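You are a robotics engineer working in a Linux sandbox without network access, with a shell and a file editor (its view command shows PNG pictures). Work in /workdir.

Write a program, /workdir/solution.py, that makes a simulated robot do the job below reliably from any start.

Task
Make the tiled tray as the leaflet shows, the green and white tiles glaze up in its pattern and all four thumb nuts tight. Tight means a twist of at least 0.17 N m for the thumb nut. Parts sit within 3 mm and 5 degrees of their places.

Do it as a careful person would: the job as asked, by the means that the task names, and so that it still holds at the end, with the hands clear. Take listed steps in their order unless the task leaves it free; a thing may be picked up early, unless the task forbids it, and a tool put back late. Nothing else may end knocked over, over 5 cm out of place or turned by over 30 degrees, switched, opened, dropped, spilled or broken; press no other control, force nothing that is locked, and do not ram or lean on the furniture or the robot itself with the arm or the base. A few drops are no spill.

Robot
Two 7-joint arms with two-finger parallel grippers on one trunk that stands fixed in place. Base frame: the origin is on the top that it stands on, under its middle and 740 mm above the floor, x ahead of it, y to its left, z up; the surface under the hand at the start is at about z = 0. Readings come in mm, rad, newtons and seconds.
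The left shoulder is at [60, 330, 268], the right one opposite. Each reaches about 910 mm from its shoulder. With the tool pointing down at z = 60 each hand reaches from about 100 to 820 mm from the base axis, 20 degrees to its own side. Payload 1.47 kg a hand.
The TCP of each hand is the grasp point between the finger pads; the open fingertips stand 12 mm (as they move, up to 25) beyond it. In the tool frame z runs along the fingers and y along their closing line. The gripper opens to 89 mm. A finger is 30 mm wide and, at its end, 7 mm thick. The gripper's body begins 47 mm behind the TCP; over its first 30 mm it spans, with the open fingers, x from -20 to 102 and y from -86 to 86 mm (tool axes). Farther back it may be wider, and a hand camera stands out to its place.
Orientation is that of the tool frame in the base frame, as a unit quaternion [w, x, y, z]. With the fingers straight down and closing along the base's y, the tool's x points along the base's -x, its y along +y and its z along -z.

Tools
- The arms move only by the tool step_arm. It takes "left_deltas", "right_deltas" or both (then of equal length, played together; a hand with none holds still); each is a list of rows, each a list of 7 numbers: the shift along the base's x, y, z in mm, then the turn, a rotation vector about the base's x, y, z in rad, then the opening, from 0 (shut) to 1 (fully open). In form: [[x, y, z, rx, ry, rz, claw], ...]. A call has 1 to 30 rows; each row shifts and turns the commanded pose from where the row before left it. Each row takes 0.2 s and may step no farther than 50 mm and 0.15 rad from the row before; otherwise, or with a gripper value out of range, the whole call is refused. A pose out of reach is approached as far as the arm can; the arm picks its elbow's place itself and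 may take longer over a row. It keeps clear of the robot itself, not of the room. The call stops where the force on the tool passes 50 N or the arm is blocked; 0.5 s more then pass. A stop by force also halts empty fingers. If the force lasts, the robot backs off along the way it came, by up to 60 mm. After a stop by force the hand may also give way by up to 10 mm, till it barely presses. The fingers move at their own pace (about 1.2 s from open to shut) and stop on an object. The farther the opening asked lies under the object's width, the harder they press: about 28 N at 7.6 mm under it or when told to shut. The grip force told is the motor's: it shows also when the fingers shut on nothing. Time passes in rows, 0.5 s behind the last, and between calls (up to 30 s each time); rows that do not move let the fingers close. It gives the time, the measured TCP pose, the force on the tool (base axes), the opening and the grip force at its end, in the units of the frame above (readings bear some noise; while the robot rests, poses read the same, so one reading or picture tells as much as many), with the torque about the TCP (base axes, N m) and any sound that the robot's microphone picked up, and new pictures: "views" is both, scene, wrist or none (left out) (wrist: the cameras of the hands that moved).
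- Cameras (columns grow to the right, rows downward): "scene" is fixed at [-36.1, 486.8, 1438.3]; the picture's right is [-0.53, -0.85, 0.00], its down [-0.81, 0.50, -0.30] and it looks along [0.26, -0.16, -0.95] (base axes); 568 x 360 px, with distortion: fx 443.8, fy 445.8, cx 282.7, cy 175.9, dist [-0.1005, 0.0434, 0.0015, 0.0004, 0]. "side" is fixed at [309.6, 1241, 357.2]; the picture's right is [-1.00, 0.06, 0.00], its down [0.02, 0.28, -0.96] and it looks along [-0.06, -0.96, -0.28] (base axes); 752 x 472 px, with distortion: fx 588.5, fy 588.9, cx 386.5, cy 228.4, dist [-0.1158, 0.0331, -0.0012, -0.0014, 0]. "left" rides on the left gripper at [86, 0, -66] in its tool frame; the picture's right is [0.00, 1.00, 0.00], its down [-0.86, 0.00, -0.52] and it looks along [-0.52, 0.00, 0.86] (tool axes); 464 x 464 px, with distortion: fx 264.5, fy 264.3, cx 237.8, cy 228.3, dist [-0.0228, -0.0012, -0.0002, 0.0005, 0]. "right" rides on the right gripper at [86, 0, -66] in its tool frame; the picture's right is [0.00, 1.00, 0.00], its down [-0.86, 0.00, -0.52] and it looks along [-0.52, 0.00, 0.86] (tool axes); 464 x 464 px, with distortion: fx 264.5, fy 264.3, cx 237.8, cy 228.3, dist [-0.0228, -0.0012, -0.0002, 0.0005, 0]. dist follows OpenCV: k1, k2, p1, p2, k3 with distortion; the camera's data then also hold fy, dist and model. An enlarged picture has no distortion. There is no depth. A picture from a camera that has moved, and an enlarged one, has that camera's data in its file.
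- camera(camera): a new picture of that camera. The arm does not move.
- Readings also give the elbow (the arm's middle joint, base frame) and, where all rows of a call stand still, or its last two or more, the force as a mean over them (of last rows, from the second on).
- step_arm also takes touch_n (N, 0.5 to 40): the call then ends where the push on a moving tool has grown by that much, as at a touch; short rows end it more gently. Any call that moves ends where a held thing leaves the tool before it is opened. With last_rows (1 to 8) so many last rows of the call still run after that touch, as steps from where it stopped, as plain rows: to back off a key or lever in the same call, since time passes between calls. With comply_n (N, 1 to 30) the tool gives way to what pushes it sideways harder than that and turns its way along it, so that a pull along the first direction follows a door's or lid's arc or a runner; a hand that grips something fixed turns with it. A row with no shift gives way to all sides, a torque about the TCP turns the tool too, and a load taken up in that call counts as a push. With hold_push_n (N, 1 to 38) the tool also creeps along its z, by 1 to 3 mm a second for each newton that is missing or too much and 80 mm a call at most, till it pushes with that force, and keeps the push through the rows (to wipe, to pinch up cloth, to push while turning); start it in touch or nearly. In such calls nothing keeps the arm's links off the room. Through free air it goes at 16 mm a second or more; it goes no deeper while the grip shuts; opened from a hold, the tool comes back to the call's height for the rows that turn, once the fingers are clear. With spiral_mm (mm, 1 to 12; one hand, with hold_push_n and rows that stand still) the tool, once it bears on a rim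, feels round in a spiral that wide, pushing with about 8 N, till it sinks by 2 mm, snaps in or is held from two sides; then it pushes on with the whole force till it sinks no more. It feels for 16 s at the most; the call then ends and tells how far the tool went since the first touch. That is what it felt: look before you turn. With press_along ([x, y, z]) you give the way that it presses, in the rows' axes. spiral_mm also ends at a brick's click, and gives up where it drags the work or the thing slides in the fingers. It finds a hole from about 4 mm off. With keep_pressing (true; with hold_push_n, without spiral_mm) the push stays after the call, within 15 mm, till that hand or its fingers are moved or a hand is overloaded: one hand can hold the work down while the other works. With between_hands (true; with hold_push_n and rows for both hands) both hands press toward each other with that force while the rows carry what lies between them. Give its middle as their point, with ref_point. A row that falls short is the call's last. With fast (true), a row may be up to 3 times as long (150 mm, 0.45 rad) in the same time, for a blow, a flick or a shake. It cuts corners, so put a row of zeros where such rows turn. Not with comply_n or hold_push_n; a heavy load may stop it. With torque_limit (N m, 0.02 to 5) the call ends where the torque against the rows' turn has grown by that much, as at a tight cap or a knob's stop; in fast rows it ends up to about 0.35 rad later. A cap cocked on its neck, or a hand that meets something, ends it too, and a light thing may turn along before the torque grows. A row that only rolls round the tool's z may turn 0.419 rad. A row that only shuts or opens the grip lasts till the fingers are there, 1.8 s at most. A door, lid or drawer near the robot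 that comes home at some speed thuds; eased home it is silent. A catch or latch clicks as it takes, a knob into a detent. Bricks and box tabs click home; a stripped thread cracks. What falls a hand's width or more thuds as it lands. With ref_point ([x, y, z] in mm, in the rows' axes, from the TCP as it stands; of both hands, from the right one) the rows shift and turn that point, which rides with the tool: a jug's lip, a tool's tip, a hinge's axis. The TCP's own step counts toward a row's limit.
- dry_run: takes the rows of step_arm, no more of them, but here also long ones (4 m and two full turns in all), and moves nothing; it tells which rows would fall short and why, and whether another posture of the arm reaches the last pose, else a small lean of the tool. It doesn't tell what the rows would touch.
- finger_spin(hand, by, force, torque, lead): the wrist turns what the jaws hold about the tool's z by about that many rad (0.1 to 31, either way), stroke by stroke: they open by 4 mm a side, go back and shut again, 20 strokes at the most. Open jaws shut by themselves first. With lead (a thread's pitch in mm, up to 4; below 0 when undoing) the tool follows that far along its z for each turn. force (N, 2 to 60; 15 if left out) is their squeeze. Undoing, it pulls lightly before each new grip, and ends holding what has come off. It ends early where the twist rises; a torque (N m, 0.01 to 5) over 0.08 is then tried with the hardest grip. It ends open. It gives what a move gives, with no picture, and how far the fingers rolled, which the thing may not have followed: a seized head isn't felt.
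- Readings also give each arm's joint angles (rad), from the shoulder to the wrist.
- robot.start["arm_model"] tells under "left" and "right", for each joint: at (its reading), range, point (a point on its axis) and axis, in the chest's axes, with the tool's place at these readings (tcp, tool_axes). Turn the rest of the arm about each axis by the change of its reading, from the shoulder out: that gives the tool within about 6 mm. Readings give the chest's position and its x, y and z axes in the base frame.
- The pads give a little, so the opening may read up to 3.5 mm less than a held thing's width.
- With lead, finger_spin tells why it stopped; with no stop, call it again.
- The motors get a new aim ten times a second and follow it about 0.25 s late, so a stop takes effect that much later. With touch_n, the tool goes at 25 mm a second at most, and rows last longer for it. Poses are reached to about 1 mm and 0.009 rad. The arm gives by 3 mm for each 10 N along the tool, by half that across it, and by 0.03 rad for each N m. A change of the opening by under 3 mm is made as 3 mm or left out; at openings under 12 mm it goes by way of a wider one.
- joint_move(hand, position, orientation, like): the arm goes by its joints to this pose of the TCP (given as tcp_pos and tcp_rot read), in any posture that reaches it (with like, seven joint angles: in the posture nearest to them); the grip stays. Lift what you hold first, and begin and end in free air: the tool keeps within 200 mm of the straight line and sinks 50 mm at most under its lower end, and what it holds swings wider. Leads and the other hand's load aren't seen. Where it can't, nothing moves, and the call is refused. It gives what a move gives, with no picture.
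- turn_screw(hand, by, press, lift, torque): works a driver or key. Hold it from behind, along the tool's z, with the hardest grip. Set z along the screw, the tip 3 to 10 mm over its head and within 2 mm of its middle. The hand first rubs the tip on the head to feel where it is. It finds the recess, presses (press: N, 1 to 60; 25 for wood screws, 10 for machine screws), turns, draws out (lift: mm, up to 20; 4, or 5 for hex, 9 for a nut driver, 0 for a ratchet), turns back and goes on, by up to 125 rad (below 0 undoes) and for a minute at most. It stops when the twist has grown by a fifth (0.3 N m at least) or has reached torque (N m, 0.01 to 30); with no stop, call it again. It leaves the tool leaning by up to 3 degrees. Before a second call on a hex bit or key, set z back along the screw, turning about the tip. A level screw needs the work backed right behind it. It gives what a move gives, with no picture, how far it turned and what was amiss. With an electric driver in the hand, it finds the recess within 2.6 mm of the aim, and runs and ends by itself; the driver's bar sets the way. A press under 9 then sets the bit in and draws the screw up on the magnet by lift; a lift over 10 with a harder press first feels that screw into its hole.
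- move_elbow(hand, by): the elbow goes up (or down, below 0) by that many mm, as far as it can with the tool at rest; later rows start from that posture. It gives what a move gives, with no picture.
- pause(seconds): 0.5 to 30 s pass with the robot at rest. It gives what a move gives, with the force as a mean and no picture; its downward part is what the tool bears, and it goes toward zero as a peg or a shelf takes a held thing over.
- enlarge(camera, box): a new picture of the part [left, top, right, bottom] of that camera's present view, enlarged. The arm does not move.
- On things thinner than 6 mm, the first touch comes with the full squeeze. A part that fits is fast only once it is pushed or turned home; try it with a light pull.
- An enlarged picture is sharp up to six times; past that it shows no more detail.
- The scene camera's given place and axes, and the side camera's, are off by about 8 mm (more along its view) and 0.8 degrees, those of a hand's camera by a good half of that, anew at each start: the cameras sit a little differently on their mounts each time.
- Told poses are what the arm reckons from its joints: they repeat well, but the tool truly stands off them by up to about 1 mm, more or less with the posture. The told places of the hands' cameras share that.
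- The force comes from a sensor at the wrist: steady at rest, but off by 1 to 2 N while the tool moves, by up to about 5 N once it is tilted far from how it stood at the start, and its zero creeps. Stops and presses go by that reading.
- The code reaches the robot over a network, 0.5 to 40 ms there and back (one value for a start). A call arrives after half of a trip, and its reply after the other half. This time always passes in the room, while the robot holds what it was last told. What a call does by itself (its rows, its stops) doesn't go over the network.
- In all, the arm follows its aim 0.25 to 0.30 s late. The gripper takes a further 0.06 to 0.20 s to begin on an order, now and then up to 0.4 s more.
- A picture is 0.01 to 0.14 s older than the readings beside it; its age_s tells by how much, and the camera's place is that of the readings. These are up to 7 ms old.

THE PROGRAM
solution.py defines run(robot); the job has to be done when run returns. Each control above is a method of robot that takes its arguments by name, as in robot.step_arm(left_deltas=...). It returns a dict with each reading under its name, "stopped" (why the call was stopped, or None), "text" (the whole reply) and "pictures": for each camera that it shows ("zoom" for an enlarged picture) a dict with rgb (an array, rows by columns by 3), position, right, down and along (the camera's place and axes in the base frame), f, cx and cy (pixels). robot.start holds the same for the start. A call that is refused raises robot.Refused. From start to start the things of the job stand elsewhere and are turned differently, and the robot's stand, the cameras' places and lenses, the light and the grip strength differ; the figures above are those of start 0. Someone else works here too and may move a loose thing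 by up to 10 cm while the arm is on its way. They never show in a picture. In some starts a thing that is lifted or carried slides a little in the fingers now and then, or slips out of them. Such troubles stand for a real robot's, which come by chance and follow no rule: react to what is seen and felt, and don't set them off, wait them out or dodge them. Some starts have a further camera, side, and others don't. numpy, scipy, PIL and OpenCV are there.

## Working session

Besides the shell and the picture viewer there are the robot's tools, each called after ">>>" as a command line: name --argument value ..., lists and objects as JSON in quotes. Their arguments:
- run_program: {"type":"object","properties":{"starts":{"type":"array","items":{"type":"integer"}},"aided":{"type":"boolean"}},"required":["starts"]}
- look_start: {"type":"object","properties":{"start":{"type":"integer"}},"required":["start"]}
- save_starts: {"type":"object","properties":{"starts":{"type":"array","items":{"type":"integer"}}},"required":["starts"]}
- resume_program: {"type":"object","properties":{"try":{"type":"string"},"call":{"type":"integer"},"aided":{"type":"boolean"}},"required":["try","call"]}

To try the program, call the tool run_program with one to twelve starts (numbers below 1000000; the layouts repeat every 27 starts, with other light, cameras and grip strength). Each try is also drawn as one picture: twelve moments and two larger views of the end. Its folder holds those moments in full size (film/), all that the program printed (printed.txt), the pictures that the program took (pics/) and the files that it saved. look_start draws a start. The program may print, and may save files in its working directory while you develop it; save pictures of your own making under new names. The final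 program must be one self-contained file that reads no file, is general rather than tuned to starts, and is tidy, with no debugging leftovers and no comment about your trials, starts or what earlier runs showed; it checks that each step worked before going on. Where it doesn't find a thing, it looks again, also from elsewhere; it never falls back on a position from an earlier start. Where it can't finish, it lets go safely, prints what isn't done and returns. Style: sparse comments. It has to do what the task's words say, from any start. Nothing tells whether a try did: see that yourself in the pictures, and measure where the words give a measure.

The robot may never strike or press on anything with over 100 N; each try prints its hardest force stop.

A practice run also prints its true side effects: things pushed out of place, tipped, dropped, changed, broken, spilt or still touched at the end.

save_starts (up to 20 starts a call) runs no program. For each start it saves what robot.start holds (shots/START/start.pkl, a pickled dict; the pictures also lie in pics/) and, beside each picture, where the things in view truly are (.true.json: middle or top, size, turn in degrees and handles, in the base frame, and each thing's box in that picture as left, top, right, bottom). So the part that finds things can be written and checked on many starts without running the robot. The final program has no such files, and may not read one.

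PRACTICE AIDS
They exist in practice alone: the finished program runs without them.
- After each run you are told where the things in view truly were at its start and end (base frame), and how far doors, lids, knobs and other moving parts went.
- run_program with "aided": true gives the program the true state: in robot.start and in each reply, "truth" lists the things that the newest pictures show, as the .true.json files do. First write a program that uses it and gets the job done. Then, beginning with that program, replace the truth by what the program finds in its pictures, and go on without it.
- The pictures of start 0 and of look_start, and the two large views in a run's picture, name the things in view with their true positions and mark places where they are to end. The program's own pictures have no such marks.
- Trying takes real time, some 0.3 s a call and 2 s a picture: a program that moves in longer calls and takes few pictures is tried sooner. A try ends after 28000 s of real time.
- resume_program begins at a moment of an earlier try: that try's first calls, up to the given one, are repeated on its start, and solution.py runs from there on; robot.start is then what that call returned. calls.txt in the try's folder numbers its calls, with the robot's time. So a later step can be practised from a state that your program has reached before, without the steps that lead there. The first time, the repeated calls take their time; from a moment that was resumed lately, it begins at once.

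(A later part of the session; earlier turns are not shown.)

View /workdir/dev/m0.png

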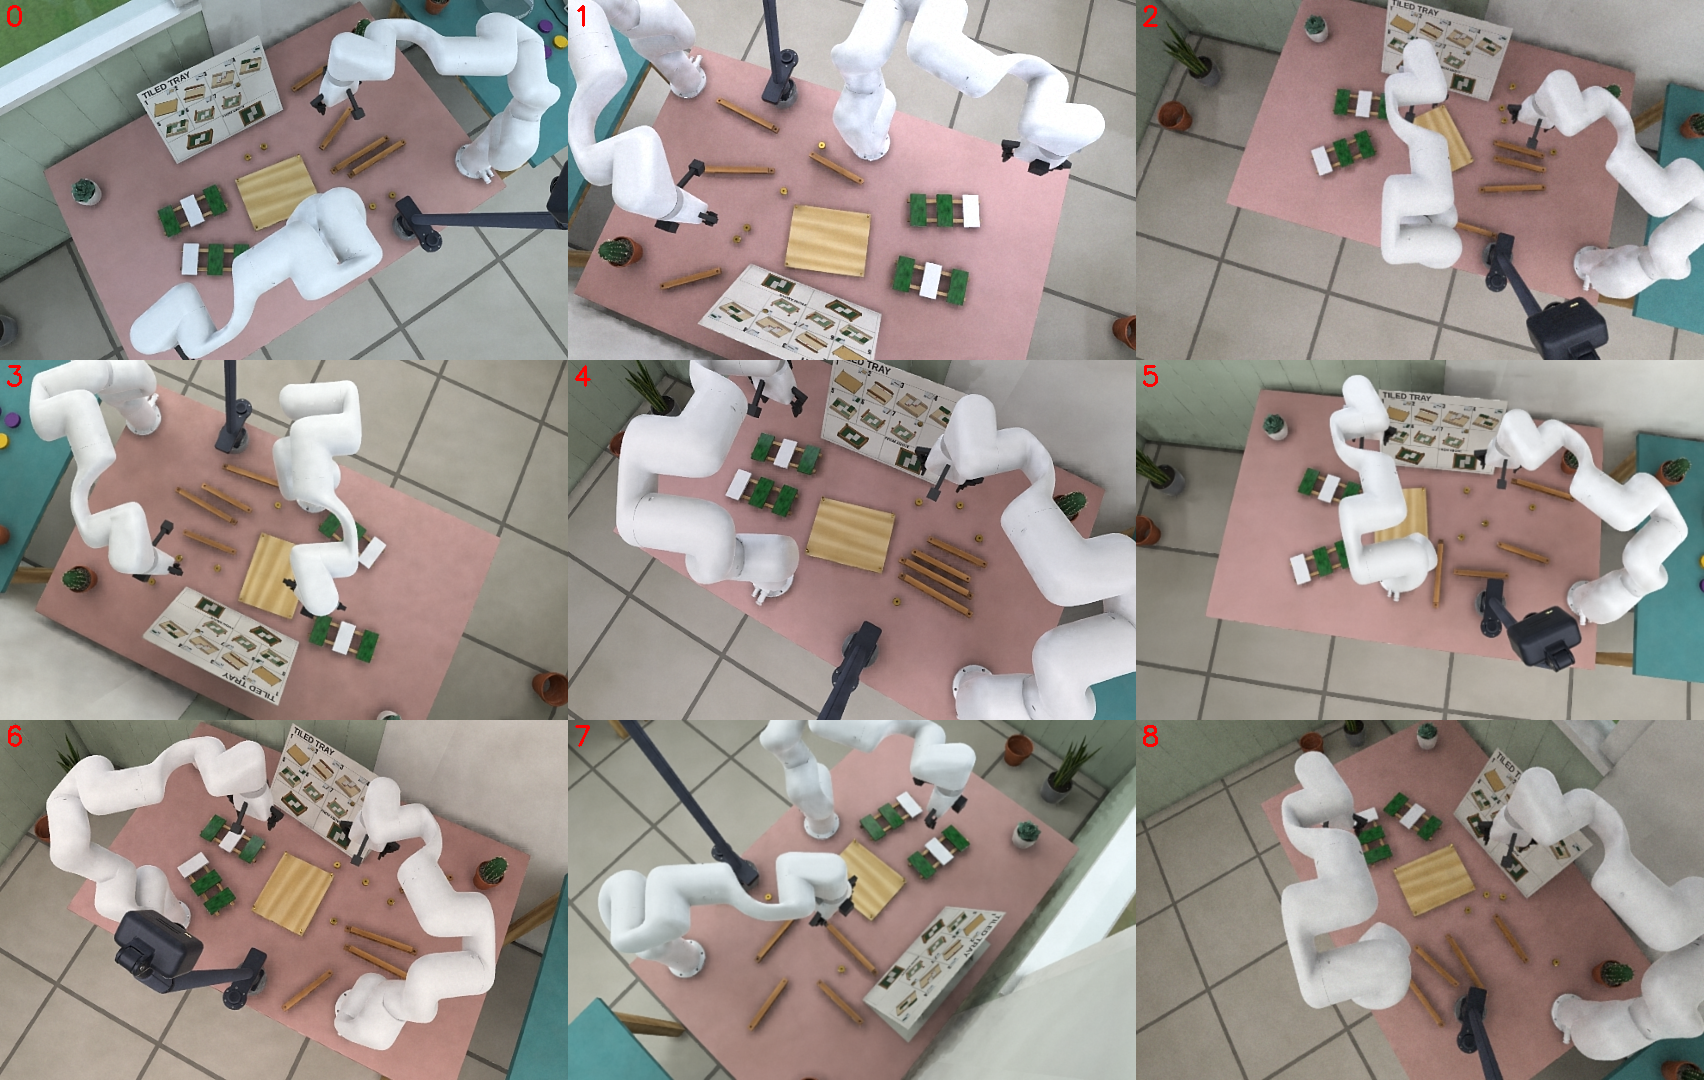

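View /workdir/dev/m1.png

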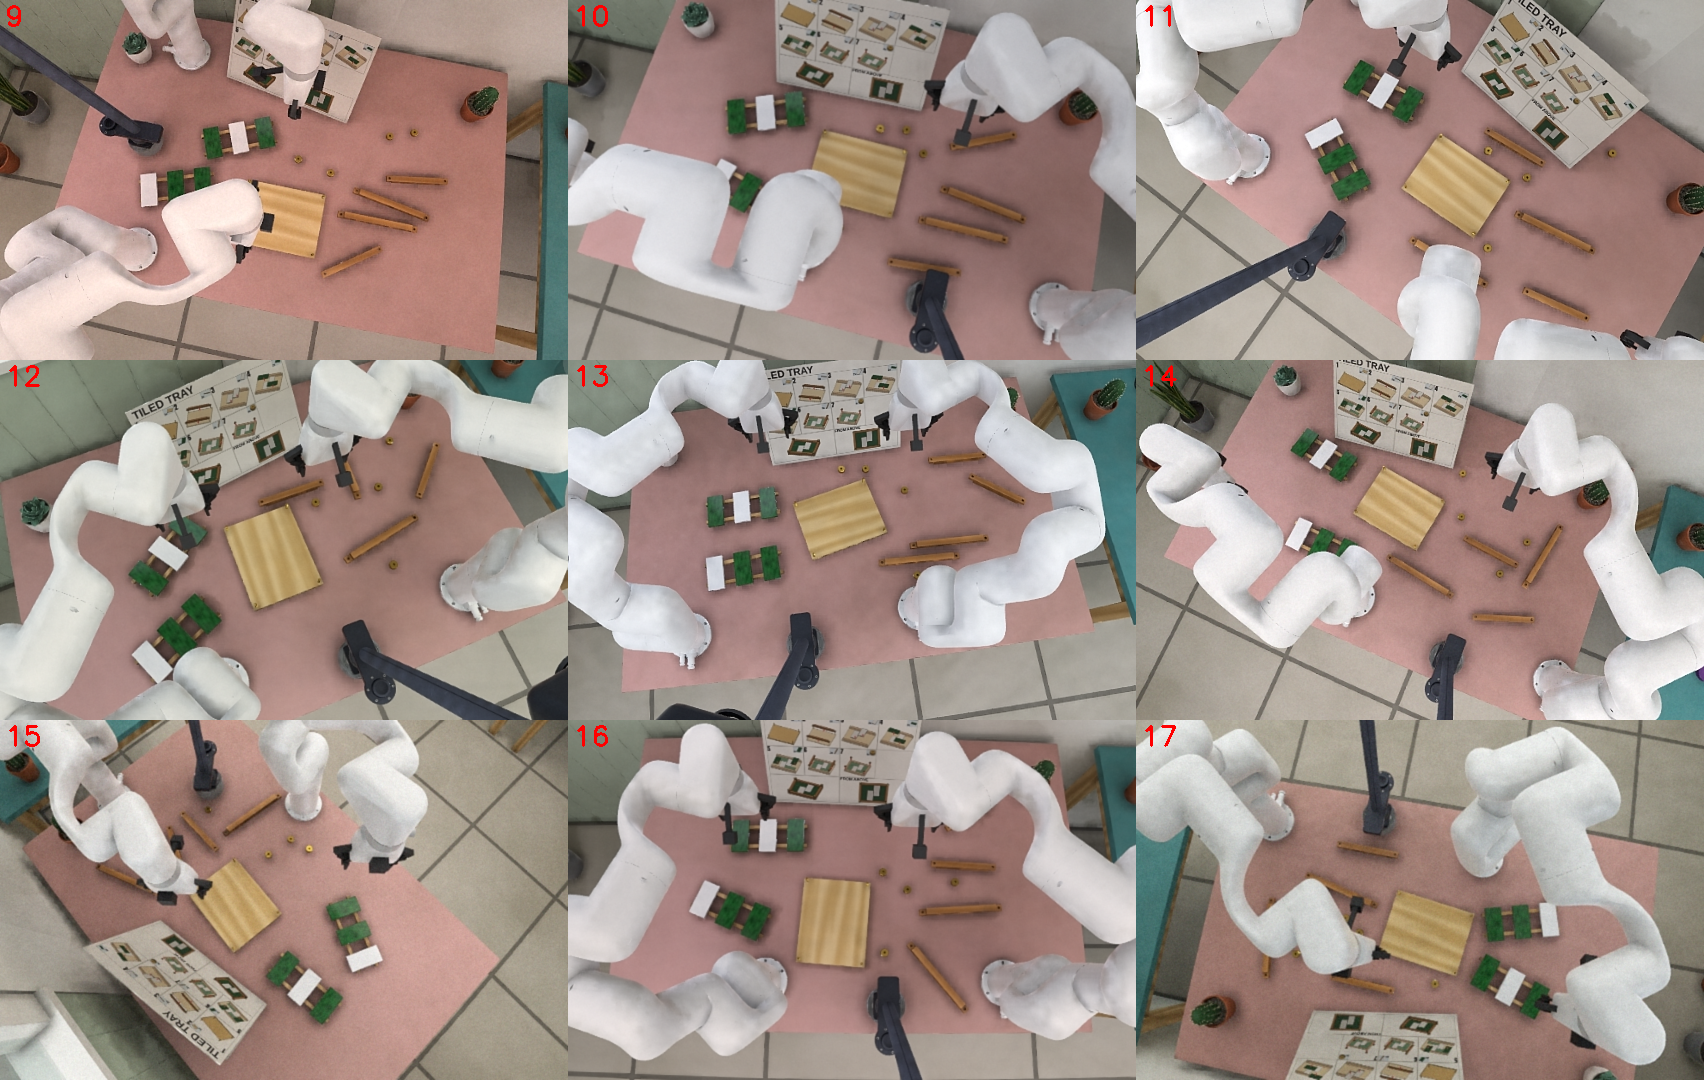

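View /workdir/dev/m2.png

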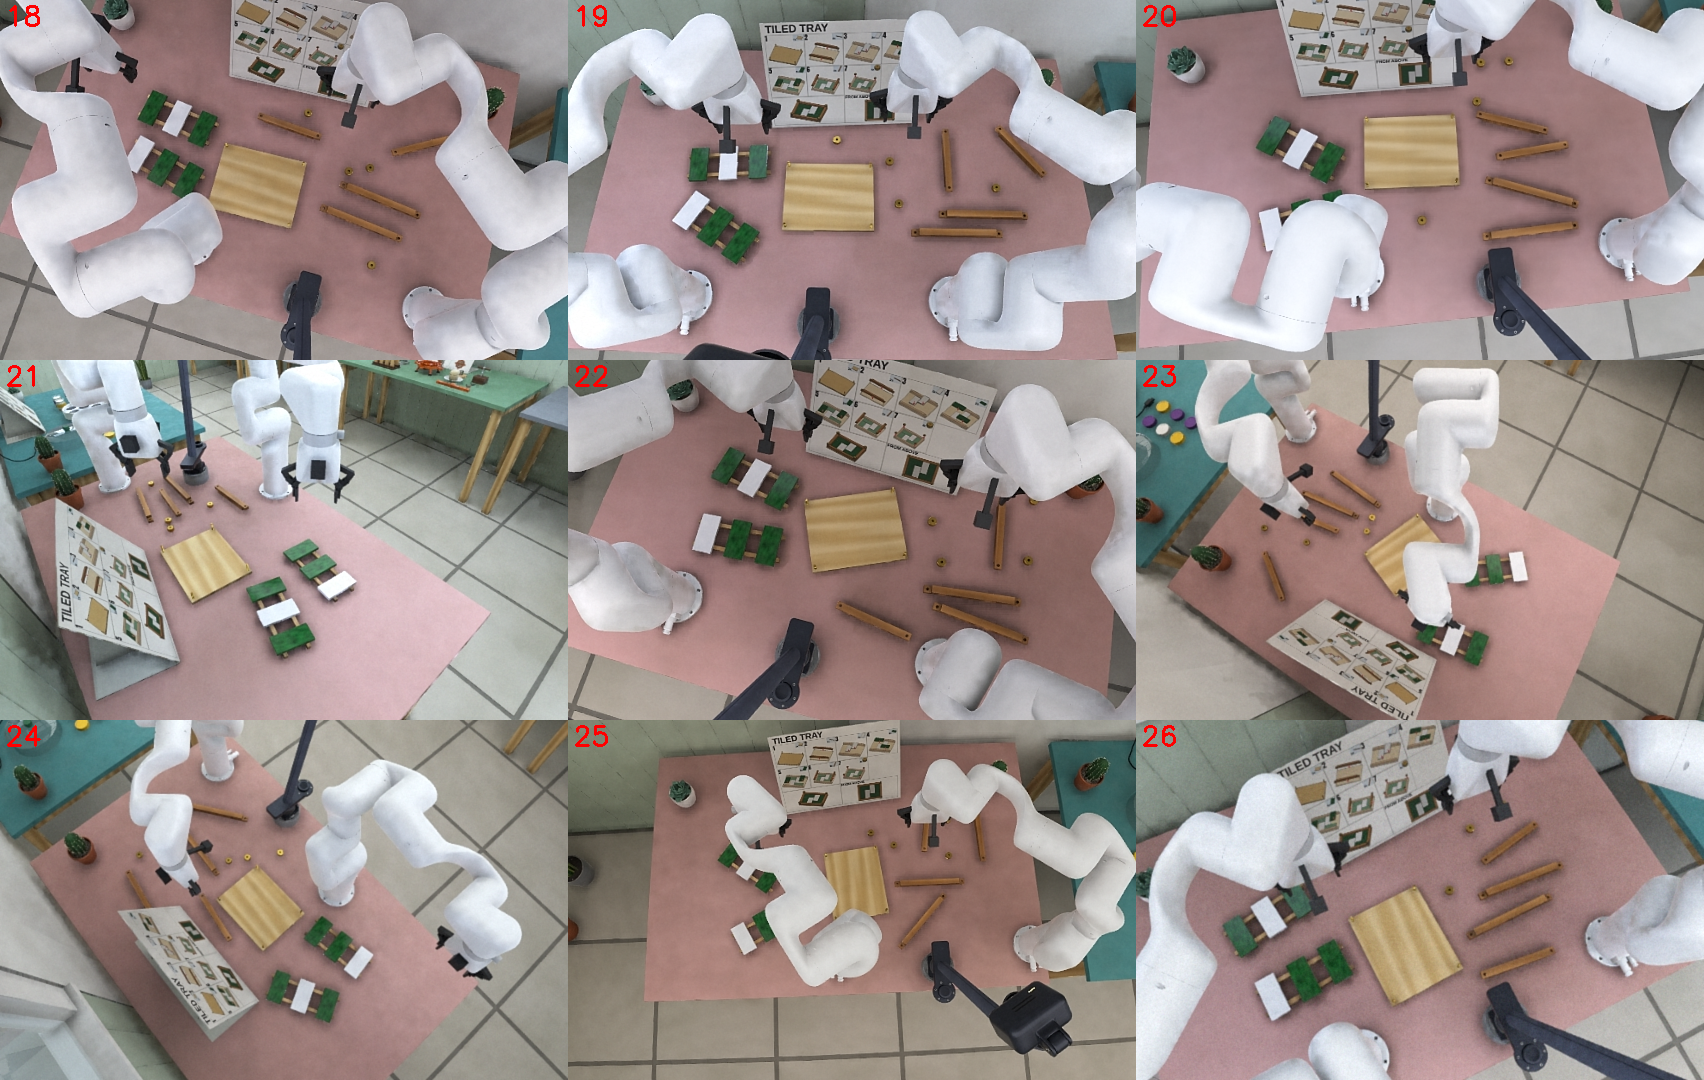

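```bash
cd /workdir; cat > dev/truth.py <<'E'
import json,glob
def truth(s):
    T={}
    for f in glob.glob(f'/workdir/shots/{s}/pics/*.true.json'):
        for t in json.load(open(f))['things']:
            T[(t['name'],tuple(t.get('centre',t.get('top'))))]=t
    return sorted(T.values(),key=lambda t:t['name'])
if __name__=='__main__':
    sizes={}
    for s in range(27):
        T=truth(s)
        print(s,' '.join(f"{''.join(w[0] for w in t['name'].split())}({t['centre'][0]:.0f},{t['centre'][1]:.0f},{t['yaw']:.0f}{'' if not t['tilt'] else ' T'+str(t['tilt'])})" for t in T if t['name']!='tile rest'))
        for t in T: sizes.setdefault((t['name'],tuple(t['size']),tuple(t['foot_top_z'])),set()).add(s)
    for k,v in sorted(sizes.items()): print(k,v)
E
python3 dev/truth.py
```

```text
0 gt(188,525,-32) gt(231,594,-32) gt(404,502,-6) gt(420,665,-6) lr(243,-48,-89) lr(286,-6,-89) sr(409,14,-67) sr(627,-28,96) tn(113,64,66) tn(109,-14,20) tn(480,332,32) tn(484,264,22) tb(320,306,-99) wt(412,584,-6) wt(274,664,-32)
1 gt(223,541,18) gt(197,619,18) gt(420,557,6) gt(403,721,6) lr(108,-84,-98) lr(292,-40,-72) sr(182,258,80) sr(649,-40,-55) tn(127,188,-170) tn(493,46,147) tn(450,63,-84) tn(305,128,-109) tb(400,311,-78) wt(411,639,6) wt(171,697,18)
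2 gt(260,551,37) gt(211,616,37) gt(421,518,9) gt(395,680,9) l(645,364,-91) lr(246,-1,-72) lr(71,136,-91) sr(338,-6,-89) sr(392,9,-91) tn(417,-118,60) tn(486,83,53) tn(531,103,113) tn(627,81,-94) tb(334,306,-139) wt(408,599,9) wt(162,682,37)
3 gt(124,426,-13) gt(142,506,-13) gt(463,534,5) gt(448,697,5) l(623,277,-91) lr(89,123,-84) lr(249,12,-95) sr(197,67,-94) sr(356,78,-87) tn(147,234,89) tn(424,139,166) tn(557,-44,38) tn(448,6,-76) tb(363,329,-174) wt(456,616,5) wt(161,586,-13)
4 gt(279,421,8) gt(268,502,8) gt(439,427,11) gt(408,588,11) lr(241,-120,-92) lr(287,-100,-90) sr(325,-96,-89) sr(386,-123,-87) tn(169,-30,-165) tn(460,-166,-15) tn(530,-71,-8) tn(478,48,-54) tb(285,187,-76) wt(424,508,11) wt(256,583,8)
5 gt(108,520,27) gt(70,593,27) gt(321,539,-12) gt(356,699,-12) l(563,243,-88) lr(85,187,-178) lr(437,-157,-100) sr(192,-101,78) sr(99,39,93) tn(396,121,111) tn(364,-122,116) tn(221,121,-148) tn(282,41,-162) tb(253,343,10) wt(339,619,-12) wt(33,666,27)
6 gt(179,213,-26) gt(216,286,-26) gt(396,208,-4) gt(408,371,-4) lr(224,-337,-91) lr(296,-314,-83) sr(47,-173,154) sr(543,-378,132) tn(286,-153,83) tn(459,-191,171) tn(431,-293,-87) tn(473,-80,-72) tb(317,9,179) wt(402,290,-4) wt(252,360,-26)
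7 gt(214,435,-14) gt(233,514,-14) gt(436,436,-9) gt(463,598,-9) lr(233,-62,-86) lr(444,56,-4) sr(367,-251,97) sr(532,-97,-1) tn(467,-15,9) tn(116,2,102) tn(221,134,127) tn(316,109,70) tb(314,264,-180) wt(449,517,-9) wt(253,594,-14)
8 gt(453,428,-56) gt(521,474,-56) gt(599,266,-25) gt(669,414,-25) l(623,-31,-130) lr(8,164,50) lr(140,38,-136) sr(114,136,61) sr(261,-92,-135) tn(394,14,-180) tn(214,-259,-86) tn(399,-45,-148) tn(324,68,-76) tb(408,207,-52) wt(634,340,-25) wt(589,520,-56)
9 gt(210,-103,108) gt(132,-128,108) gt(360,92,112) gt(208,29,112) l(421,314,-12) lr(743,-115,-1) lr(778,-55,169) sr(684,-244,-146) sr(845,33,-172) tn(582,5,33) tn(478,29,-30) tn(822,186,-11) tn(746,158,131) tb(458,-159,-1) wt(284,61,112) wt(54,-153,108)
10 gt(130,442,-13) gt(148,522,-13) gt(406,461,21) gt(346,613,21) lr(197,-60,-89) lr(277,-100,-97) sr(449,-66,116) sr(78,21,95) tn(123,257,96) tn(412,218,-8) tn(426,147,-9) tn(372,88,-84) tb(275,250,-90) wt(376,537,21) wt(166,602,-13)
11 gt(159,39,-27) gt(196,112,-27) gt(437,41,5) gt(423,204,5) lr(139,-299,93) lr(370,-497,-82) sr(208,-598,100) sr(505,-276,-87) tn(455,-220,86) tn(453,-351,80) tn(229,-365,-78) tn(655,-518,-78) tb(325,-200,-90) wt(430,122,5) wt(233,186,-27)
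12 gt(240,326,25) gt(204,400,25) gt(469,291,34) gt(376,427,34) lr(261,-187,101) lr(510,-184,177) sr(397,-398,-45) sr(470,-8,89) tn(401,-243,4) tn(420,-60,-147) tn(181,-182,164) tn(526,-340,-153) tb(321,105,1) wt(423,359,34) wt(169,474,25)
13 gt(240,83,4) gt(235,165,4) gt(431,80,2) gt(425,244,2) l(668,-146,-88) lr(199,-352,88) lr(241,-453,-91) sr(514,-534,90) sr(391,-637,55) tn(519,-157,-63) tn(511,-234,109) tn(152,-337,116) tn(423,-345,-17) tb(357,-133,104) wt(428,162,2) wt(229,247,4)
14 gt(165,414,-2) gt(168,496,-2) gt(435,544,-10) gt(463,706,-10) lr(409,-172,169) lr(197,168,-99) sr(176,-119,-71) sr(355,-10,-96) tn(300,-62,-54) tn(425,117,3) tn(566,166,-29) tn(429,-109,61) tb(378,315,-98) wt(449,625,-10) wt(171,578,-2)
15 gt(426,460,-68) gt(502,490,-68) gt(615,279,-38) gt(717,407,-38) l(679,7,-125) lr(105,158,131) lr(351,-237,69) sr(178,-16,-135) sr(251,-84,22) tn(229,352,32) tn(253,219,-1) tn(95,5,-121) tn(197,291,84) tb(420,119,-139) wt(666,343,-38) wt(578,521,-68)
16 gt(222,361,-22) gt(253,437,-22) gt(480,260,1) gt(476,424,1) lr(75,-145,40) lr(263,-218,-86) sr(556,-267,-58) sr(393,-231,-93) tn(141,1,21) tn(344,-204,76) tn(320,-66,-163) tn(371,4,146) tb(226,143,176) wt(478,342,1) wt(284,513,-22)
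17 gt(257,394,15) gt(235,473,15) gt(400,391,-19) gt(453,546,-19) l(661,138,-81) lr(416,-262,8) lr(236,-74,-103) sr(495,44,88) sr(102,-18,89) tn(457,252,149) tn(351,7,19) tn(447,-168,-153) tn(317,-41,-115) tb(315,202,-97) wt(426,468,-19) wt(214,553,15)
18 gt(216,391,-12) gt(233,471,-12) gt(371,399,-7) gt(392,561,-7) l(658,174,-87) lr(238,-103,-96) lr(316,-139,-96) sr(503,-222,-60) sr(448,162,86) tn(370,-34,-4) tn(504,122,-13) tn(136,-157,111) tn(396,-90,178) tb(261,202,92) wt(381,480,-7) wt(250,551,-12)
19 gt(195,210,-31) gt(237,280,-31) gt(425,187,4) gt(413,351,4) l(648,-43,-86) lr(235,-350,-90) lr(286,-426,90) sr(477,-551,38) sr(444,-336,-1) tn(499,-28,-168) tn(312,-199,58) tn(437,-176,32) tn(364,-468,-71) tb(331,-12,-89) wt(419,269,4) wt(279,351,-31)
20 gt(211,372,10) gt(196,453,10) gt(338,388,-32) gt(425,528,-32) l(623,242,-92) lr(115,-101,91) lr(211,-119,-111) sr(317,-136,-86) sr(398,-96,-110) tn(168,164,-50) tn(578,-117,-95) tn(580,-40,74) tn(467,-13,-100) tb(349,174,-93) wt(381,458,-32) wt(181,534,10)
21 gt(393,443,-50) gt(456,496,-50) gt(549,358,-61) gt(692,438,-61) lr(183,-151,35) lr(82,-53,-136) sr(178,-48,-140) sr(134,172,48) tn(277,-20,66) tn(180,105,-82) tn(58,-171,140) tn(317,4,52) tb(453,157,-139) wt(620,398,-61) wt(519,549,-50)
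22 gt(238,144,3) gt(234,226,3) gt(389,158,-12) gt(424,318,-12) lr(178,-403,83) lr(239,-372,-85) sr(121,-151,-100) sr(412,-413,4) tn(402,-240,58) tn(302,-282,120) tn(359,-495,72) tn(525,-490,-13) tb(334,-53,-68) wt(406,238,-12) wt(230,308,3)
23 gt(230,528,36) gt(182,594,36) gt(459,497,7) gt(439,660,7) lr(169,10,84) lr(268,-36,-84) sr(351,-38,-82) sr(586,-52,58) tn(429,-23,-153) tn(465,-193,-88) tn(233,130,-66) tn(286,143,57) tb(284,308,158) wt(449,578,7) wt(133,660,36)
24 gt(211,402,10) gt(197,483,10) gt(430,452,29) gt(352,596,29) l(601,233,-90) lr(186,-177,125) lr(328,-101,-93) sr(438,137,82) sr(581,-103,-98) tn(274,5,127) tn(117,102,-48) tn(500,-225,-71) tn(217,39,92) tb(300,207,-88) wt(391,524,29) wt(183,564,10)
25 gt(199,491,28) gt(160,563,28) gt(326,551,-36) gt(423,683,-36) lr(157,34,-43) lr(287,0,-90) sr(491,-5,170) sr(451,-192,-179) tn(381,-75,-14) tn(426,114,-95) tn(513,-84,-74) tn(475,191,64) tb(296,253,7) wt(375,617,-36) wt(121,636,28)
26 gt(288,305,7) gt(279,387,7) gt(477,338,12) gt(442,498,12) lr(220,-132,-88) lr(292,-205,-92) sr(107,-92,85) sr(397,-226,103) tn(585,-258,-85) tn(510,-265,95) tn(342,-22,-150) tn(479,-150,-157) tb(263,135,-176) wt(460,418,12) wt(269,468,7)
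('green tile', (100.0, 49.0, 9.0), (12.0, 21.0)) {0, 1, 2, 3, 4, 5, 6, 7, 8, 9, 10, 11, 12, 13, 14, 15, 16, 17, 18, 19, 20, 21, 22, 23, 24, 25, 26}
('leaflet', (420.0, 193.0, 265.0), (0.0, 265.0)) {2, 3, 5, 8, 9, 13, 15, 17, 18, 19, 20, 24}
('long rail', (240.0, 18.0, 20.0), (0.0, 20.0)) {0, 1, 2, 3, 4, 5, 6, 7, 8, 9, 10, 11, 12, 13, 14, 15, 16, 17, 18, 19, 20, 21, 22, 23, 24, 25, 26}
('short rail', (190.0, 18.0, 20.0), (0.0, 20.0)) {0, 1, 2, 3, 4, 5, 6, 7, 8, 9, 10, 11, 12, 13, 14, 15, 16, 17, 18, 19, 20, 21, 22, 23, 24, 25, 26}
('thumb nut', (22.0, 22.0, 16.0), (0.0, 16.0)) {0, 1, 2, 3, 4, 5, 6, 7, 8, 9, 10, 11, 12, 13, 14, 15, 16, 17, 18, 19, 20, 21, 22, 23, 24, 25, 26}
('tile rest', (230.0, 70.0, 12.0), (0.0, 12.0)) {0, 1, 4, 6, 7, 10, 11, 12, 14, 16, 21, 22, 23, 25, 26}
('tray board', (240.0, 190.0, 37.0), (0.0, 37.0)) {0, 1, 2, 3, 4, 5, 6, 7, 8, 9, 10, 11, 12, 13, 14, 15, 16, 17, 18, 19, 20, 21, 22, 23, 24, 25, 26}
('white tile', (100.0, 49.0, 9.0), (12.0, 21.0)) {0, 1, 2, 3, 4, 5, 6, 7, 8, 9, 10, 11, 12, 13, 14, 15, 16, 17, 18, 19, 20, 21, 22, 23, 24, 25, 26}
```

```bash
cd /workdir; cat > solution.py <<'E'
import numpy as np, time
def run(robot):
    t=time.time()
    r=robot.enlarge(camera='scene',box=[185,15,335,135]); print(r['text']); print({k:(v if k!='rgb' else v.shape) for k,v in r['pictures']['zoom'].items()})
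    for x in (190,255):
        for y in (30,75):
            r=robot.enlarge(camera='scene',box=[x,y,x+85,y+55])
    print(time.time()-t)
    print(robot.start.get('truth'))
    print([m for m in dir(robot) if not m.startswith('_')])
E
python3 - <<'E'
import pickle
from PIL import Image
d=pickle.load(open('/workdir/shots/25/start.pkl','rb'))
Image.fromarray(d['pictures']['scene']['rgb']).save('/workdir/dev/a.png')
E
sed -i 's/box=\[185,15,335,135\]/box=[195,0,340,100]/; s/for x in (190,255)/for x in (200,260)/; s/for y in (30,75)/for y in (0,42)/' solution.py
```

```text
(no output)
```

>>> run_program --starts '[25]' --aided true

```text
start 25: the program ran to its end; ended at 0 s after 5 calls; force stops 0; side effects: none; picture: runs/004_start25/film.png
truly, at the start (base frame, mm): tray board middle [296.0, 253.0, 19.0], turned 7.0 degrees; long rail middle [157.0, 34.0, 10.0], turned -43.0 degrees; short rail middle [491.0, -5.0, 10.0], turned 170.0 degrees; long rail middle [287.0, 0.0, 10.0], turned -90.0 degrees; short rail middle [451.0, -192.0, 10.0], turned -179.0 degrees; white tile middle [375.0, 617.0, 17.0], turned -36.0 degrees; white tile middle [121.0, 636.0, 17.0], turned 28.0 degrees; green tile middle [199.0, 491.0, 17.0], turned 28.0 degrees; green tile middle [160.0, 563.0, 17.0], turned 28.0 degrees; green tile middle [326.0, 551.0, 17.0], turned -36.0 degrees; green tile middle [423.0, 683.0, 17.0], turned -36.0 degrees; thumb nut middle [381.0, -75.0, 8.0], turned -14.0 degrees; thumb nut middle [426.0, 114.0, 8.0], turned -95.0 degrees; thumb nut middle [513.0, -84.0, 8.0], turned -74.0 degrees; thumb nut middle [475.0, 191.0, 8.0], turned 64.0 degrees; tile rest middle [375.0, 617.0, 6.0], turned -126.0 degrees
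truly, at the end (base frame, mm): tray board middle [296.0, 253.0, 19.0], turned 7.0 degrees; long rail middle [157.0, 34.0, 10.0], turned -43.0 degrees; short rail middle [491.0, -5.0, 10.0], turned 170.0 degrees; long rail middle [287.0, 0.0, 10.0], turned -90.0 degrees; short rail middle [451.0, -192.0, 10.0], turned -179.0 degrees; white tile middle [375.0, 617.0, 17.0], turned -36.0 degrees; white tile middle [121.0, 636.0, 17.0], turned 28.0 degrees; green tile middle [199.0, 491.0, 17.0], turned 28.0 degrees; green tile middle [160.0, 563.0, 17.0], turned 28.0 degrees; green tile middle [326.0, 551.0, 17.0], turned -36.0 degrees; green tile middle [423.0, 683.0, 17.0], turned -36.0 degrees; thumb nut middle [381.0, -75.0, 8.0], turned -14.0 degrees; thumb nut middle [426.0, 114.0, 8.0], turned -95.0 degrees; thumb nut middle [513.0, -84.0, 8.0], turned -74.0 degrees; thumb nut middle [475.0, 191.0, 8.0], turned 64.0 degrees; tile rest middle [375.0, 617.0, 6.0], turned -126.0 degrees
 has an f, cx and cy of its own
{'position': array([ -84.1,  276.3, 1500.3]), 'right': array([-0.0281, -0.9996,  0.    ]), 'down': array([-0.9744,  0.0274, -0.2233]), 'along': array([ 0.2232, -0.0063, -0.9747]), 'f': 1540.3, 'cx': 338.1, 'cy': 620.7, 'age_s': 0.112, 'rgb': (357, 568, 3)}
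1.7626025676727295
[{'name': 'tray board', 'centre': [296.0, 253.0, 19.0], 'size': [240.0, 190.0, 37.0], 'yaw': 7.0, 'tilt': 0, 'foot_top_z': [0.0, 37.0]}, {'name': 'long rail', 'centre': [157.0, 34.0, 10.0], 'size': [240.0, 18.0, 20.0], 'yaw': -43.0, 'tilt': 0, 'foot_top_z': [0.0, 20.0]}, {'name': 'short rail', 'centre': [491.0, -5.0, 10.0], 'size': [190.0, 18.0, 20.0], 'yaw': 170.0, 'tilt': 0, 'foot_top_z': [0.0, 20.0]}, {'name': 'long rail', 'centre': [287.0, 0.0, 10.0], 'size': [240.0, 18.0, 20.0], 'yaw': -90.0, 'tilt': 0, 'foot_top_z': [0.0, 20.0]}, {'name': 'short rail', 'centre': [451.0, -192.0, 10.0], 'size': [190.0, 18.0, 20.0], 'yaw': -179.0, 'tilt': 0, 'foot_top_z': [0.0, 20.0]}, {'name': 'white tile', 'centre': [375.0, 617.0, 17.0], 'size': [100.0, 49.0, 9.0], 'yaw': -36.0, 'tilt': 0, 'foot_top_z': [12.0, 21.0]}, {'name': 'white tile', 'centre': [121.0, 636.0, 17.0], 'size': [100.0, 49.0, 9.0], 'yaw': 28.0, 'tilt': 0, 'foot_top_z': [12.0, 21.0]}, {'name': 'green tile', 'centre': [199.0, 491.0, 17.0], 'size': [100.0, 49.0, 9.0], 'yaw': 28.0, 'tilt': 0, 'foot_top_z': [12.0, 21.0]}, {'name': 'green tile', 'centre': [160.0, 563.0, 17.0], 'size': [100.0, 49.0, 9.0], 'yaw': 28.0, 'tilt': 0, 'foot_top_z': [12.0, 21.0]}, {'name': 'green tile', 'centre': [326.0, 551.0, 17.0], 'size': [100.0, 49.0, 9.0], 'yaw': -36.0, 'tilt': 0, 'foot_top_z': [12.0, 21.0]}, {'name': 'green tile', 'centre': [423.0, 683.0, 17.0], 'size': [100.0, 49.0, 9.0], 'yaw': -36.0, 'tilt': 0, 'foot_top_z': [12.0, 21.0]}, {'name': 'thumb nut', 'centre': [381.0, -75.0, 8.0], 'size': [22.0, 22.0, 16.0], 'yaw': -14.0, 'tilt': 0, 'foot_top_z': [0.0, 16.0]}, {'name': 'thumb nut', 'centre': [426.0, 114.0, 8.0], 'size': [22.0, 22.0, 16.0], 'yaw': -95.0, 'tilt': 0, 'foot_top_z': [0.0, 16.0]}, {'name': 'thumb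 nut', 'centre': [513.0, -84.0, 8.0], 'size': [22.0, 22.0, 16.0], 'yaw': -74.0, 'tilt': 0, 'foot_top_z': [0.0, 16.0]}, {'name': 'thumb nut', 'centre': [475.0, 191.0, 8.0], 'size': [22.0, 22.0, 16.0], 'yaw': 64.0, 'tilt': 0, 'foot_top_z': [0.0, 16.0]}, {'name': 'tile rest', 'centre': [375.0, 617.0, 6.0], 'size': [230.0, 70.0, 12.0], 'yaw': -126.0, 'tilt': 0, 'foot_top_z': [0.0, 12.0]}]
['Refused', 'start']
```

```bash
cd /workdir; ls -R runs/004_start25; cat runs/004_start25/calls.txt; head -c 1500 runs/004_start25/printed.txt
```

```text
runs/004_start25:
calls.txt
film
film.png
pics
printed.txt
solution.py

runs/004_start25/film:
00_0s.png
01_0s.png
02_0s.png
03_0s.png
04_0s.png
05_0s.png
06_0s.png
07_0s.png
08_0s.png
09_0s.png
10_0s.png
11_0s.png

runs/004_start25/pics:
000_left.json
000_left.png
000_right.json
000_right.png
000_scene.json
000_scene.png
000_side.json
000_side.png
001_zoom.json
001_zoom.png
002_zoom.json
002_zoom.png
003_zoom.json
003_zoom.png
004_zoom.json
004_zoom.png
005_zoom.json
005_zoom.png
1 0.1 s enlarge
2 0.1 s enlarge
3 0.1 s enlarge
4 0.1 s enlarge
5 0.1 s enlarge
3.47 times; it has an f, cx and cy of its own
{'position': array([ -84.1,  276.3, 1500.3]), 'right': array([-0.0281, -0.9996,  0.    ]), 'down': array([-0.9744,  0.0274, -0.2233]), 'along': array([ 0.2232, -0.0063, -0.9747]), 'f': 1540.3, 'cx': 338.1, 'cy': 620.7, 'age_s': 0.112, 'rgb': (357, 568, 3)}
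1.7626025676727295
[{'name': 'tray board', 'centre': [296.0, 253.0, 19.0], 'size': [240.0, 190.0, 37.0], 'yaw': 7.0, 'tilt': 0, 'foot_top_z': [0.0, 37.0]}, {'name': 'long rail', 'centre': [157.0, 34.0, 10.0], 'size': [240.0, 18.0, 20.0], 'yaw': -43.0, 'tilt': 0, 'foot_top_z': [0.0, 20.0]}, {'name': 'short rail', 'centre': [491.0, -5.0, 10.0], 'size': [190.0, 18.0, 20.0], 'yaw': 170.0, 'tilt': 0, 'foot_top_z': [0.0, 20.0]}, {'name': 'long rail', 'centre': [287.0, 0.0, 10.0], 'size': [240.0, 18.0, 20.0], 'yaw': -90.0, 'tilt': 0, 'foot_top_z': [0.0, 20.0]}, {'name': 'short rail', 'centre': [451.0, -192.0, 10.0], 'size': [190.0, 18.0, 20.0], 'yaw': -179.0, 'tilt': 0, 'foot_top_z': [0.0, 20.0]}, {'name': 'white tile', 'centre': [375.0, 617.0, 17.0], 'size': [100.0, 49.0, 9.0], 'yaw': -36.0, 'tilt': 0, 'foot_top_z': [12.0, 21.0]}, {'name': 'white tile', 'centre': [121.0, 636.0, 17.0], 'size': [100.0, 49.0, 9.0], 'yaw': 28.0, 'tilt': 0, 'foot_top_z': [12.0, 21.0]}, {'name': 'green tile', 'centre': [199.0, 491.0, 17.0], 'size': [100.0, 49.0, 9.0], 'yaw': 28.0, 'tilt': 0, 'foot_top_z': [12.0, 21.0]}, {'name': 'green tile', 'centre': [160.0, 563.0, 17.0], 'size': [100.0, 49.0, 9.0], 'yaw'
```

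View /workdir/runs/004_start25/film.png

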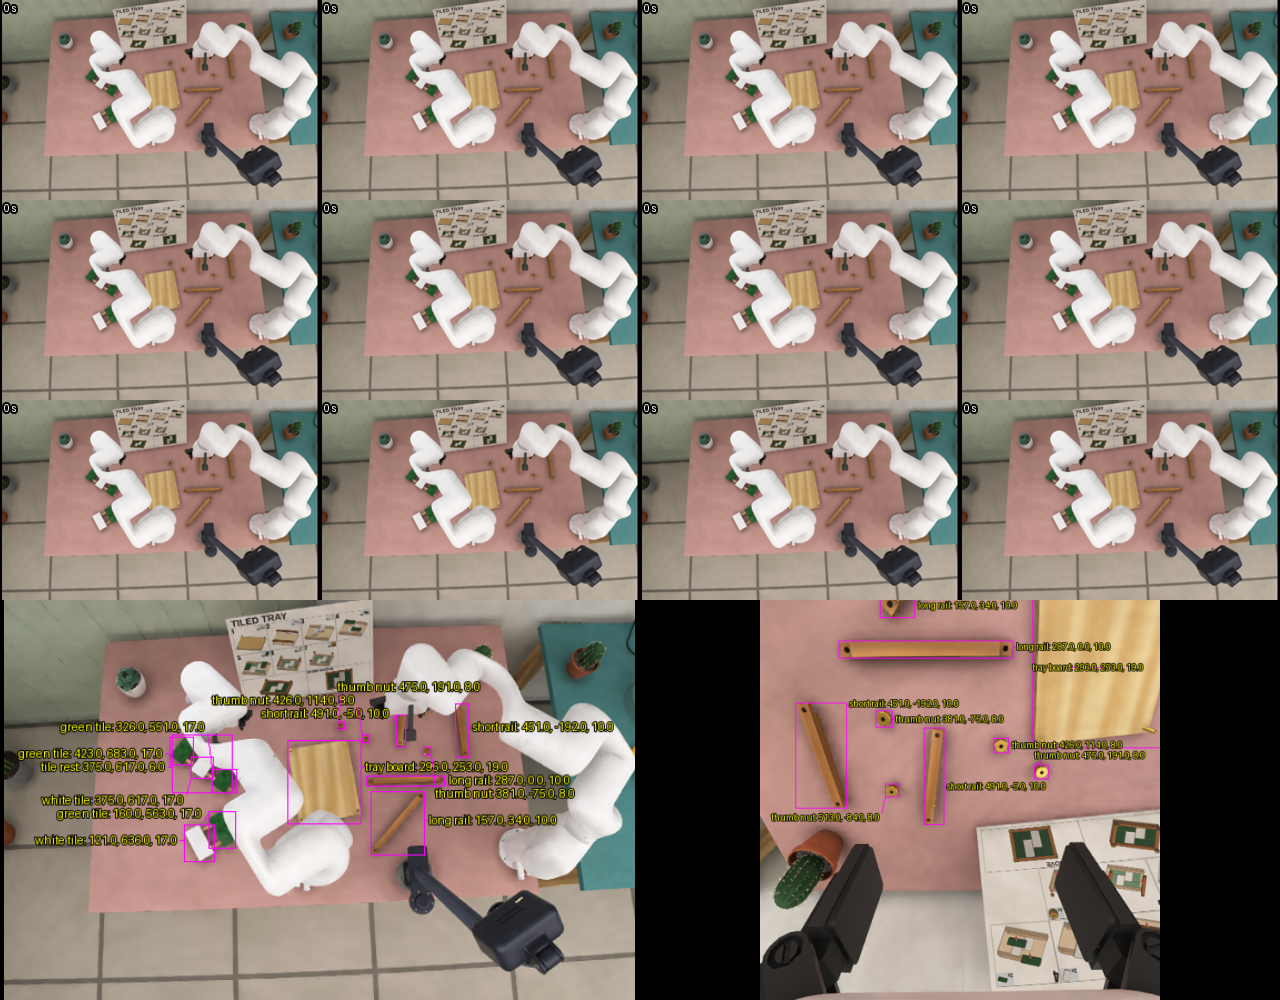

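```bash
cd /workdir; cat > dev/cat.py <<'E'
import sys,numpy as np
from PIL import Image
# usage: cat.py out cols scale files...
out,cols,sc=sys.argv[1],int(sys.argv[2]),float(sys.argv[3])
ims=[Image.open(f).convert('RGB') for f in sys.argv[4:]]
ims=[i.resize((int(i.width*sc),int(i.height*sc)),Image.LANCZOS) for i in ims]
w=max(i.width for i in ims);h=max(i.height for i in ims)
rows=(len(ims)+cols-1)//cols
M=Image.new('RGB',(w*cols,h*rows))
for k,i in enumerate(ims): M.paste(i,((k%cols)*w,(k//cols)*h))
M.save(out)
E
python3 dev/cat.py dev/a.png 2 1.5 runs/004_start25/pics/00{2,4,3,5}_zoom.png
```

```text
(no output)
```

View /workdir/dev/a.png

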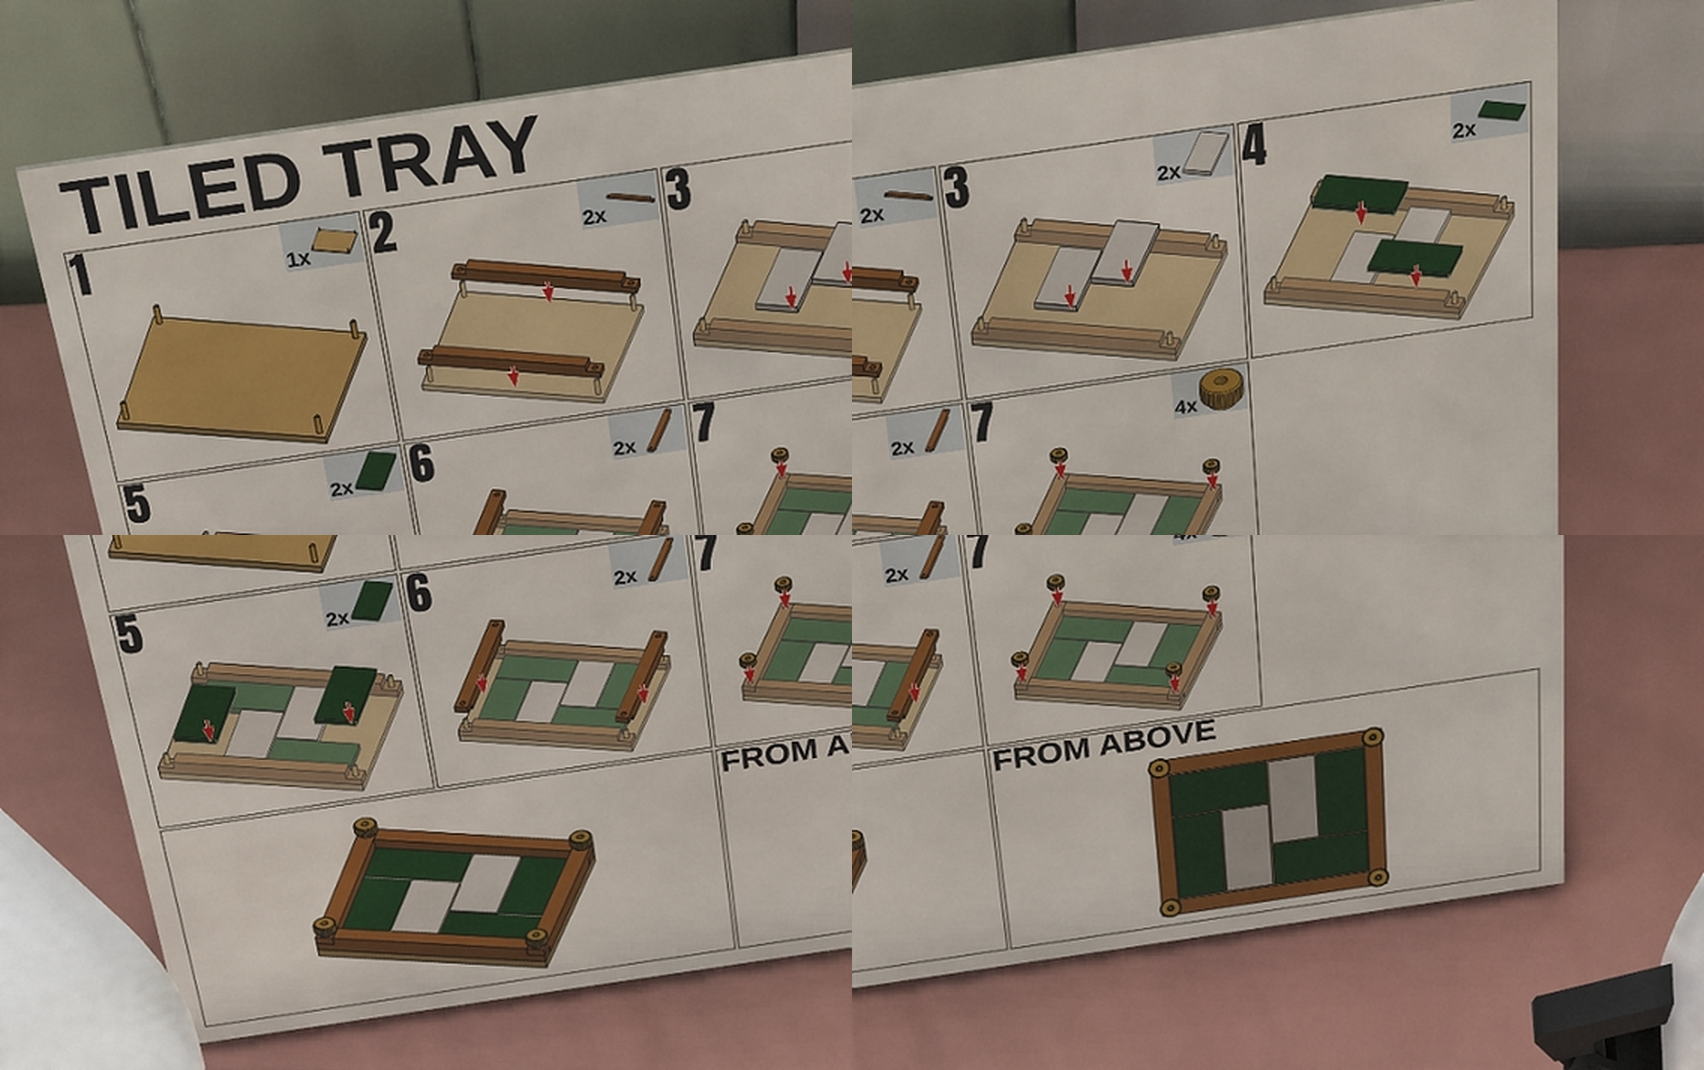

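```bash
cd /workdir; cat > dev/lib0.py <<'E'
import numpy as np, time, pickle, cv2
from scipy.spatial.transform import Rotation as Rot
def Rz(a):
    c,s=np.cos(a),np.sin(a); return np.array([[c,-s,0],[s,c,0],[0,0,1.]])
DOWN=np.diag([-1.,1,-1])
def down(yaw): return Rz(yaw)@DOWN
def quat2R(q): return Rot.from_quat([q[1],q[2],q[3],q[0]]).as_matrix()
LOG=[]
class B:
    def __init__(s,robot):
        s.r=robot; s.last=robot.start; s.claw={h:min(1,robot.start[h+'_opening']/88.8) for h in('left','right')}
    def pose(s,h): return np.array(s.last[h+'_tcp_pos'],float),quat2R(s.last[h+'_tcp_rot'])
    def step(s,h,rows,**k):
        s.last=s.r.step_arm(**{h+'_deltas':[[float(x) for x in r] for r in rows]},**k)
        if s.last['stopped']: print('STOP',s.last['stopped'])
        return s.last
    def go(s,h,p,R=None,claw=None,v=40,w=0.14,**k):
        p0,R0=s.pose(h)
        if R is None:R=R0
        if claw is not None: s.claw[h]=claw
        d=np.array(p,float)-p0; rv=Rot.from_matrix(R@R0.T).as_rotvec()
        n=int(max(1,np.ceil(np.linalg.norm(d)/v),np.ceil(np.linalg.norm(rv)/w)))
        rows=[list(d/n)+list(rv/n)+[s.claw[h]]]*n
        for i in range(0,n,30):
            s.step(h,rows[i:i+30],**k)
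            if s.last['stopped']: break
        p1,R1=s.pose(h)
        print('go',h,np.round(p,1),'err',np.round(p1-p,2),np.round(Rot.from_matrix(R1@R.T).as_rotvec(),4),'t',s.last['clock'],'open',s.last[h+'_opening'],'F',s.last[h+'_contact_force'])
        return s.last
    def grip(s,h,c):
        s.claw[h]=c; r=s.step(h,[[0]*6+[c]]); print('grip',c,r[h+'_opening'],r[h+'_grasp_force'],r['clock']); return r
    def pic(s,h,tag='',box=None):
        r=s.r.camera(camera=h) if box is None else s.r.enlarge(camera=h,box=[int(b) for b in box])
        pc=dict(r['pictures'][h if box is None else 'zoom']); pc['tag']=tag; pc['hand']=h; pc['box']=box
        if h in('left','right'):
            pc['tcp']=s.pose(h); pc['opening']=s.last[h+'_opening']; pc['q']=s.last[h+'_joint angles']
        pc['truth']=r.get('truth'); pc['keys']=list(r)
        LOG.append(pc); return pc
    def save(s): pickle.dump(LOG,open('log.pkl','wb'))
E
cat > dev/e1.py <<'E'
def run(robot):
    b=B(robot); t=time.time(); D=np.radians
    b.go('left',[350,350,250])
    c=np.array([357,-133,0.])
    for yaw,off,z in [(0,0,200),(-45,0,200),(-90,0,200),(-90,40,250),(-135,0,200),(-45,30,150),(0,-40,200),(40,0,200)]:
        R=down(D(yaw)); b.go('right',c+R[:,0]*(30+off)+[0,0,z],R); print(b.last['right_joint angles'])
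        p=b.pic('right','board')
        robot.pause(seconds=0.5)
        p=b.pic('right','board2')
    print(p['keys']); print(b.last['text']); print('real',time.time()-t)
    u=Rz(D(104))
    st=c+u@[-111,-86,0]
    R=down(D(14)); b.go('right',st+[0,0,120],R); b.go('right',st+[0,0,70],R); b.pic('right','stud'); b.pic('right','studz',[160,130,320,290])
    b.go('right',st+[0,0,120],R)
    R=down(0); b.go('right',[423,-345,120],R);b.go('right',[423,-345,50],R); b.pic('right','nut'); b.pic('right','nutz',[180,170,300,290])
    b.go('right',[423,-345,120],R)
    R=down(D(-91)); b.go('right',[241,-453,120],R);b.pic('right','lr'); b.go('right',[241,-453,60],R); b.pic('right','lr');b.pic('right','lrz',[170,0,310,140])
    R=down(D(0)); b.go('right',[300,-560,70],R); b.pic('right','lr');
    b.go('right',[514,-600,60],R); b.pic('right','sr');
    for cl in (0.7,0.55,0.3,0.2,0):
        b.grip('right',cl); b.pic('right','fing')
    b.go('left',[235,165,200],down(D(4))); b.pic('left','tiles')
    b.go('left',[235,165,70],down(D(4))); b.pic('left','tiles')
    b.go('left',[428,162,70],down(D(-40))); b.pic('left','tiles')
    b.pic('side','side')
    t1=time.time()
    r=robot.dry_run(left_deltas=[[-300,100,0,0,0,0,1],[-30,30,0,0,0,0,1]]); print({k:v for k,v in r.items() if k!='truth'})
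    r=robot.dry_run(left_deltas=[[-360,-150,-40,0,0,0,1]]); print(r['text'])
    r=robot.dry_run(left_deltas=[[0,0,0,0,0,3,1],[0,0,0,0,0,3,1]]); print(r['text'])
    r=robot.dry_run(left_deltas=[[500,0,0,0,0,0,1]]); print(r['text'])
    r=robot.dry_run(left_deltas=[[50,0,0,0,0,0,1]]); print(r['text'])
    print('real',time.time()-t,time.time()-t1)
    b.save()
E
cat dev/lib0.py dev/e1.py > solution.py
```

```text
(no output)
```

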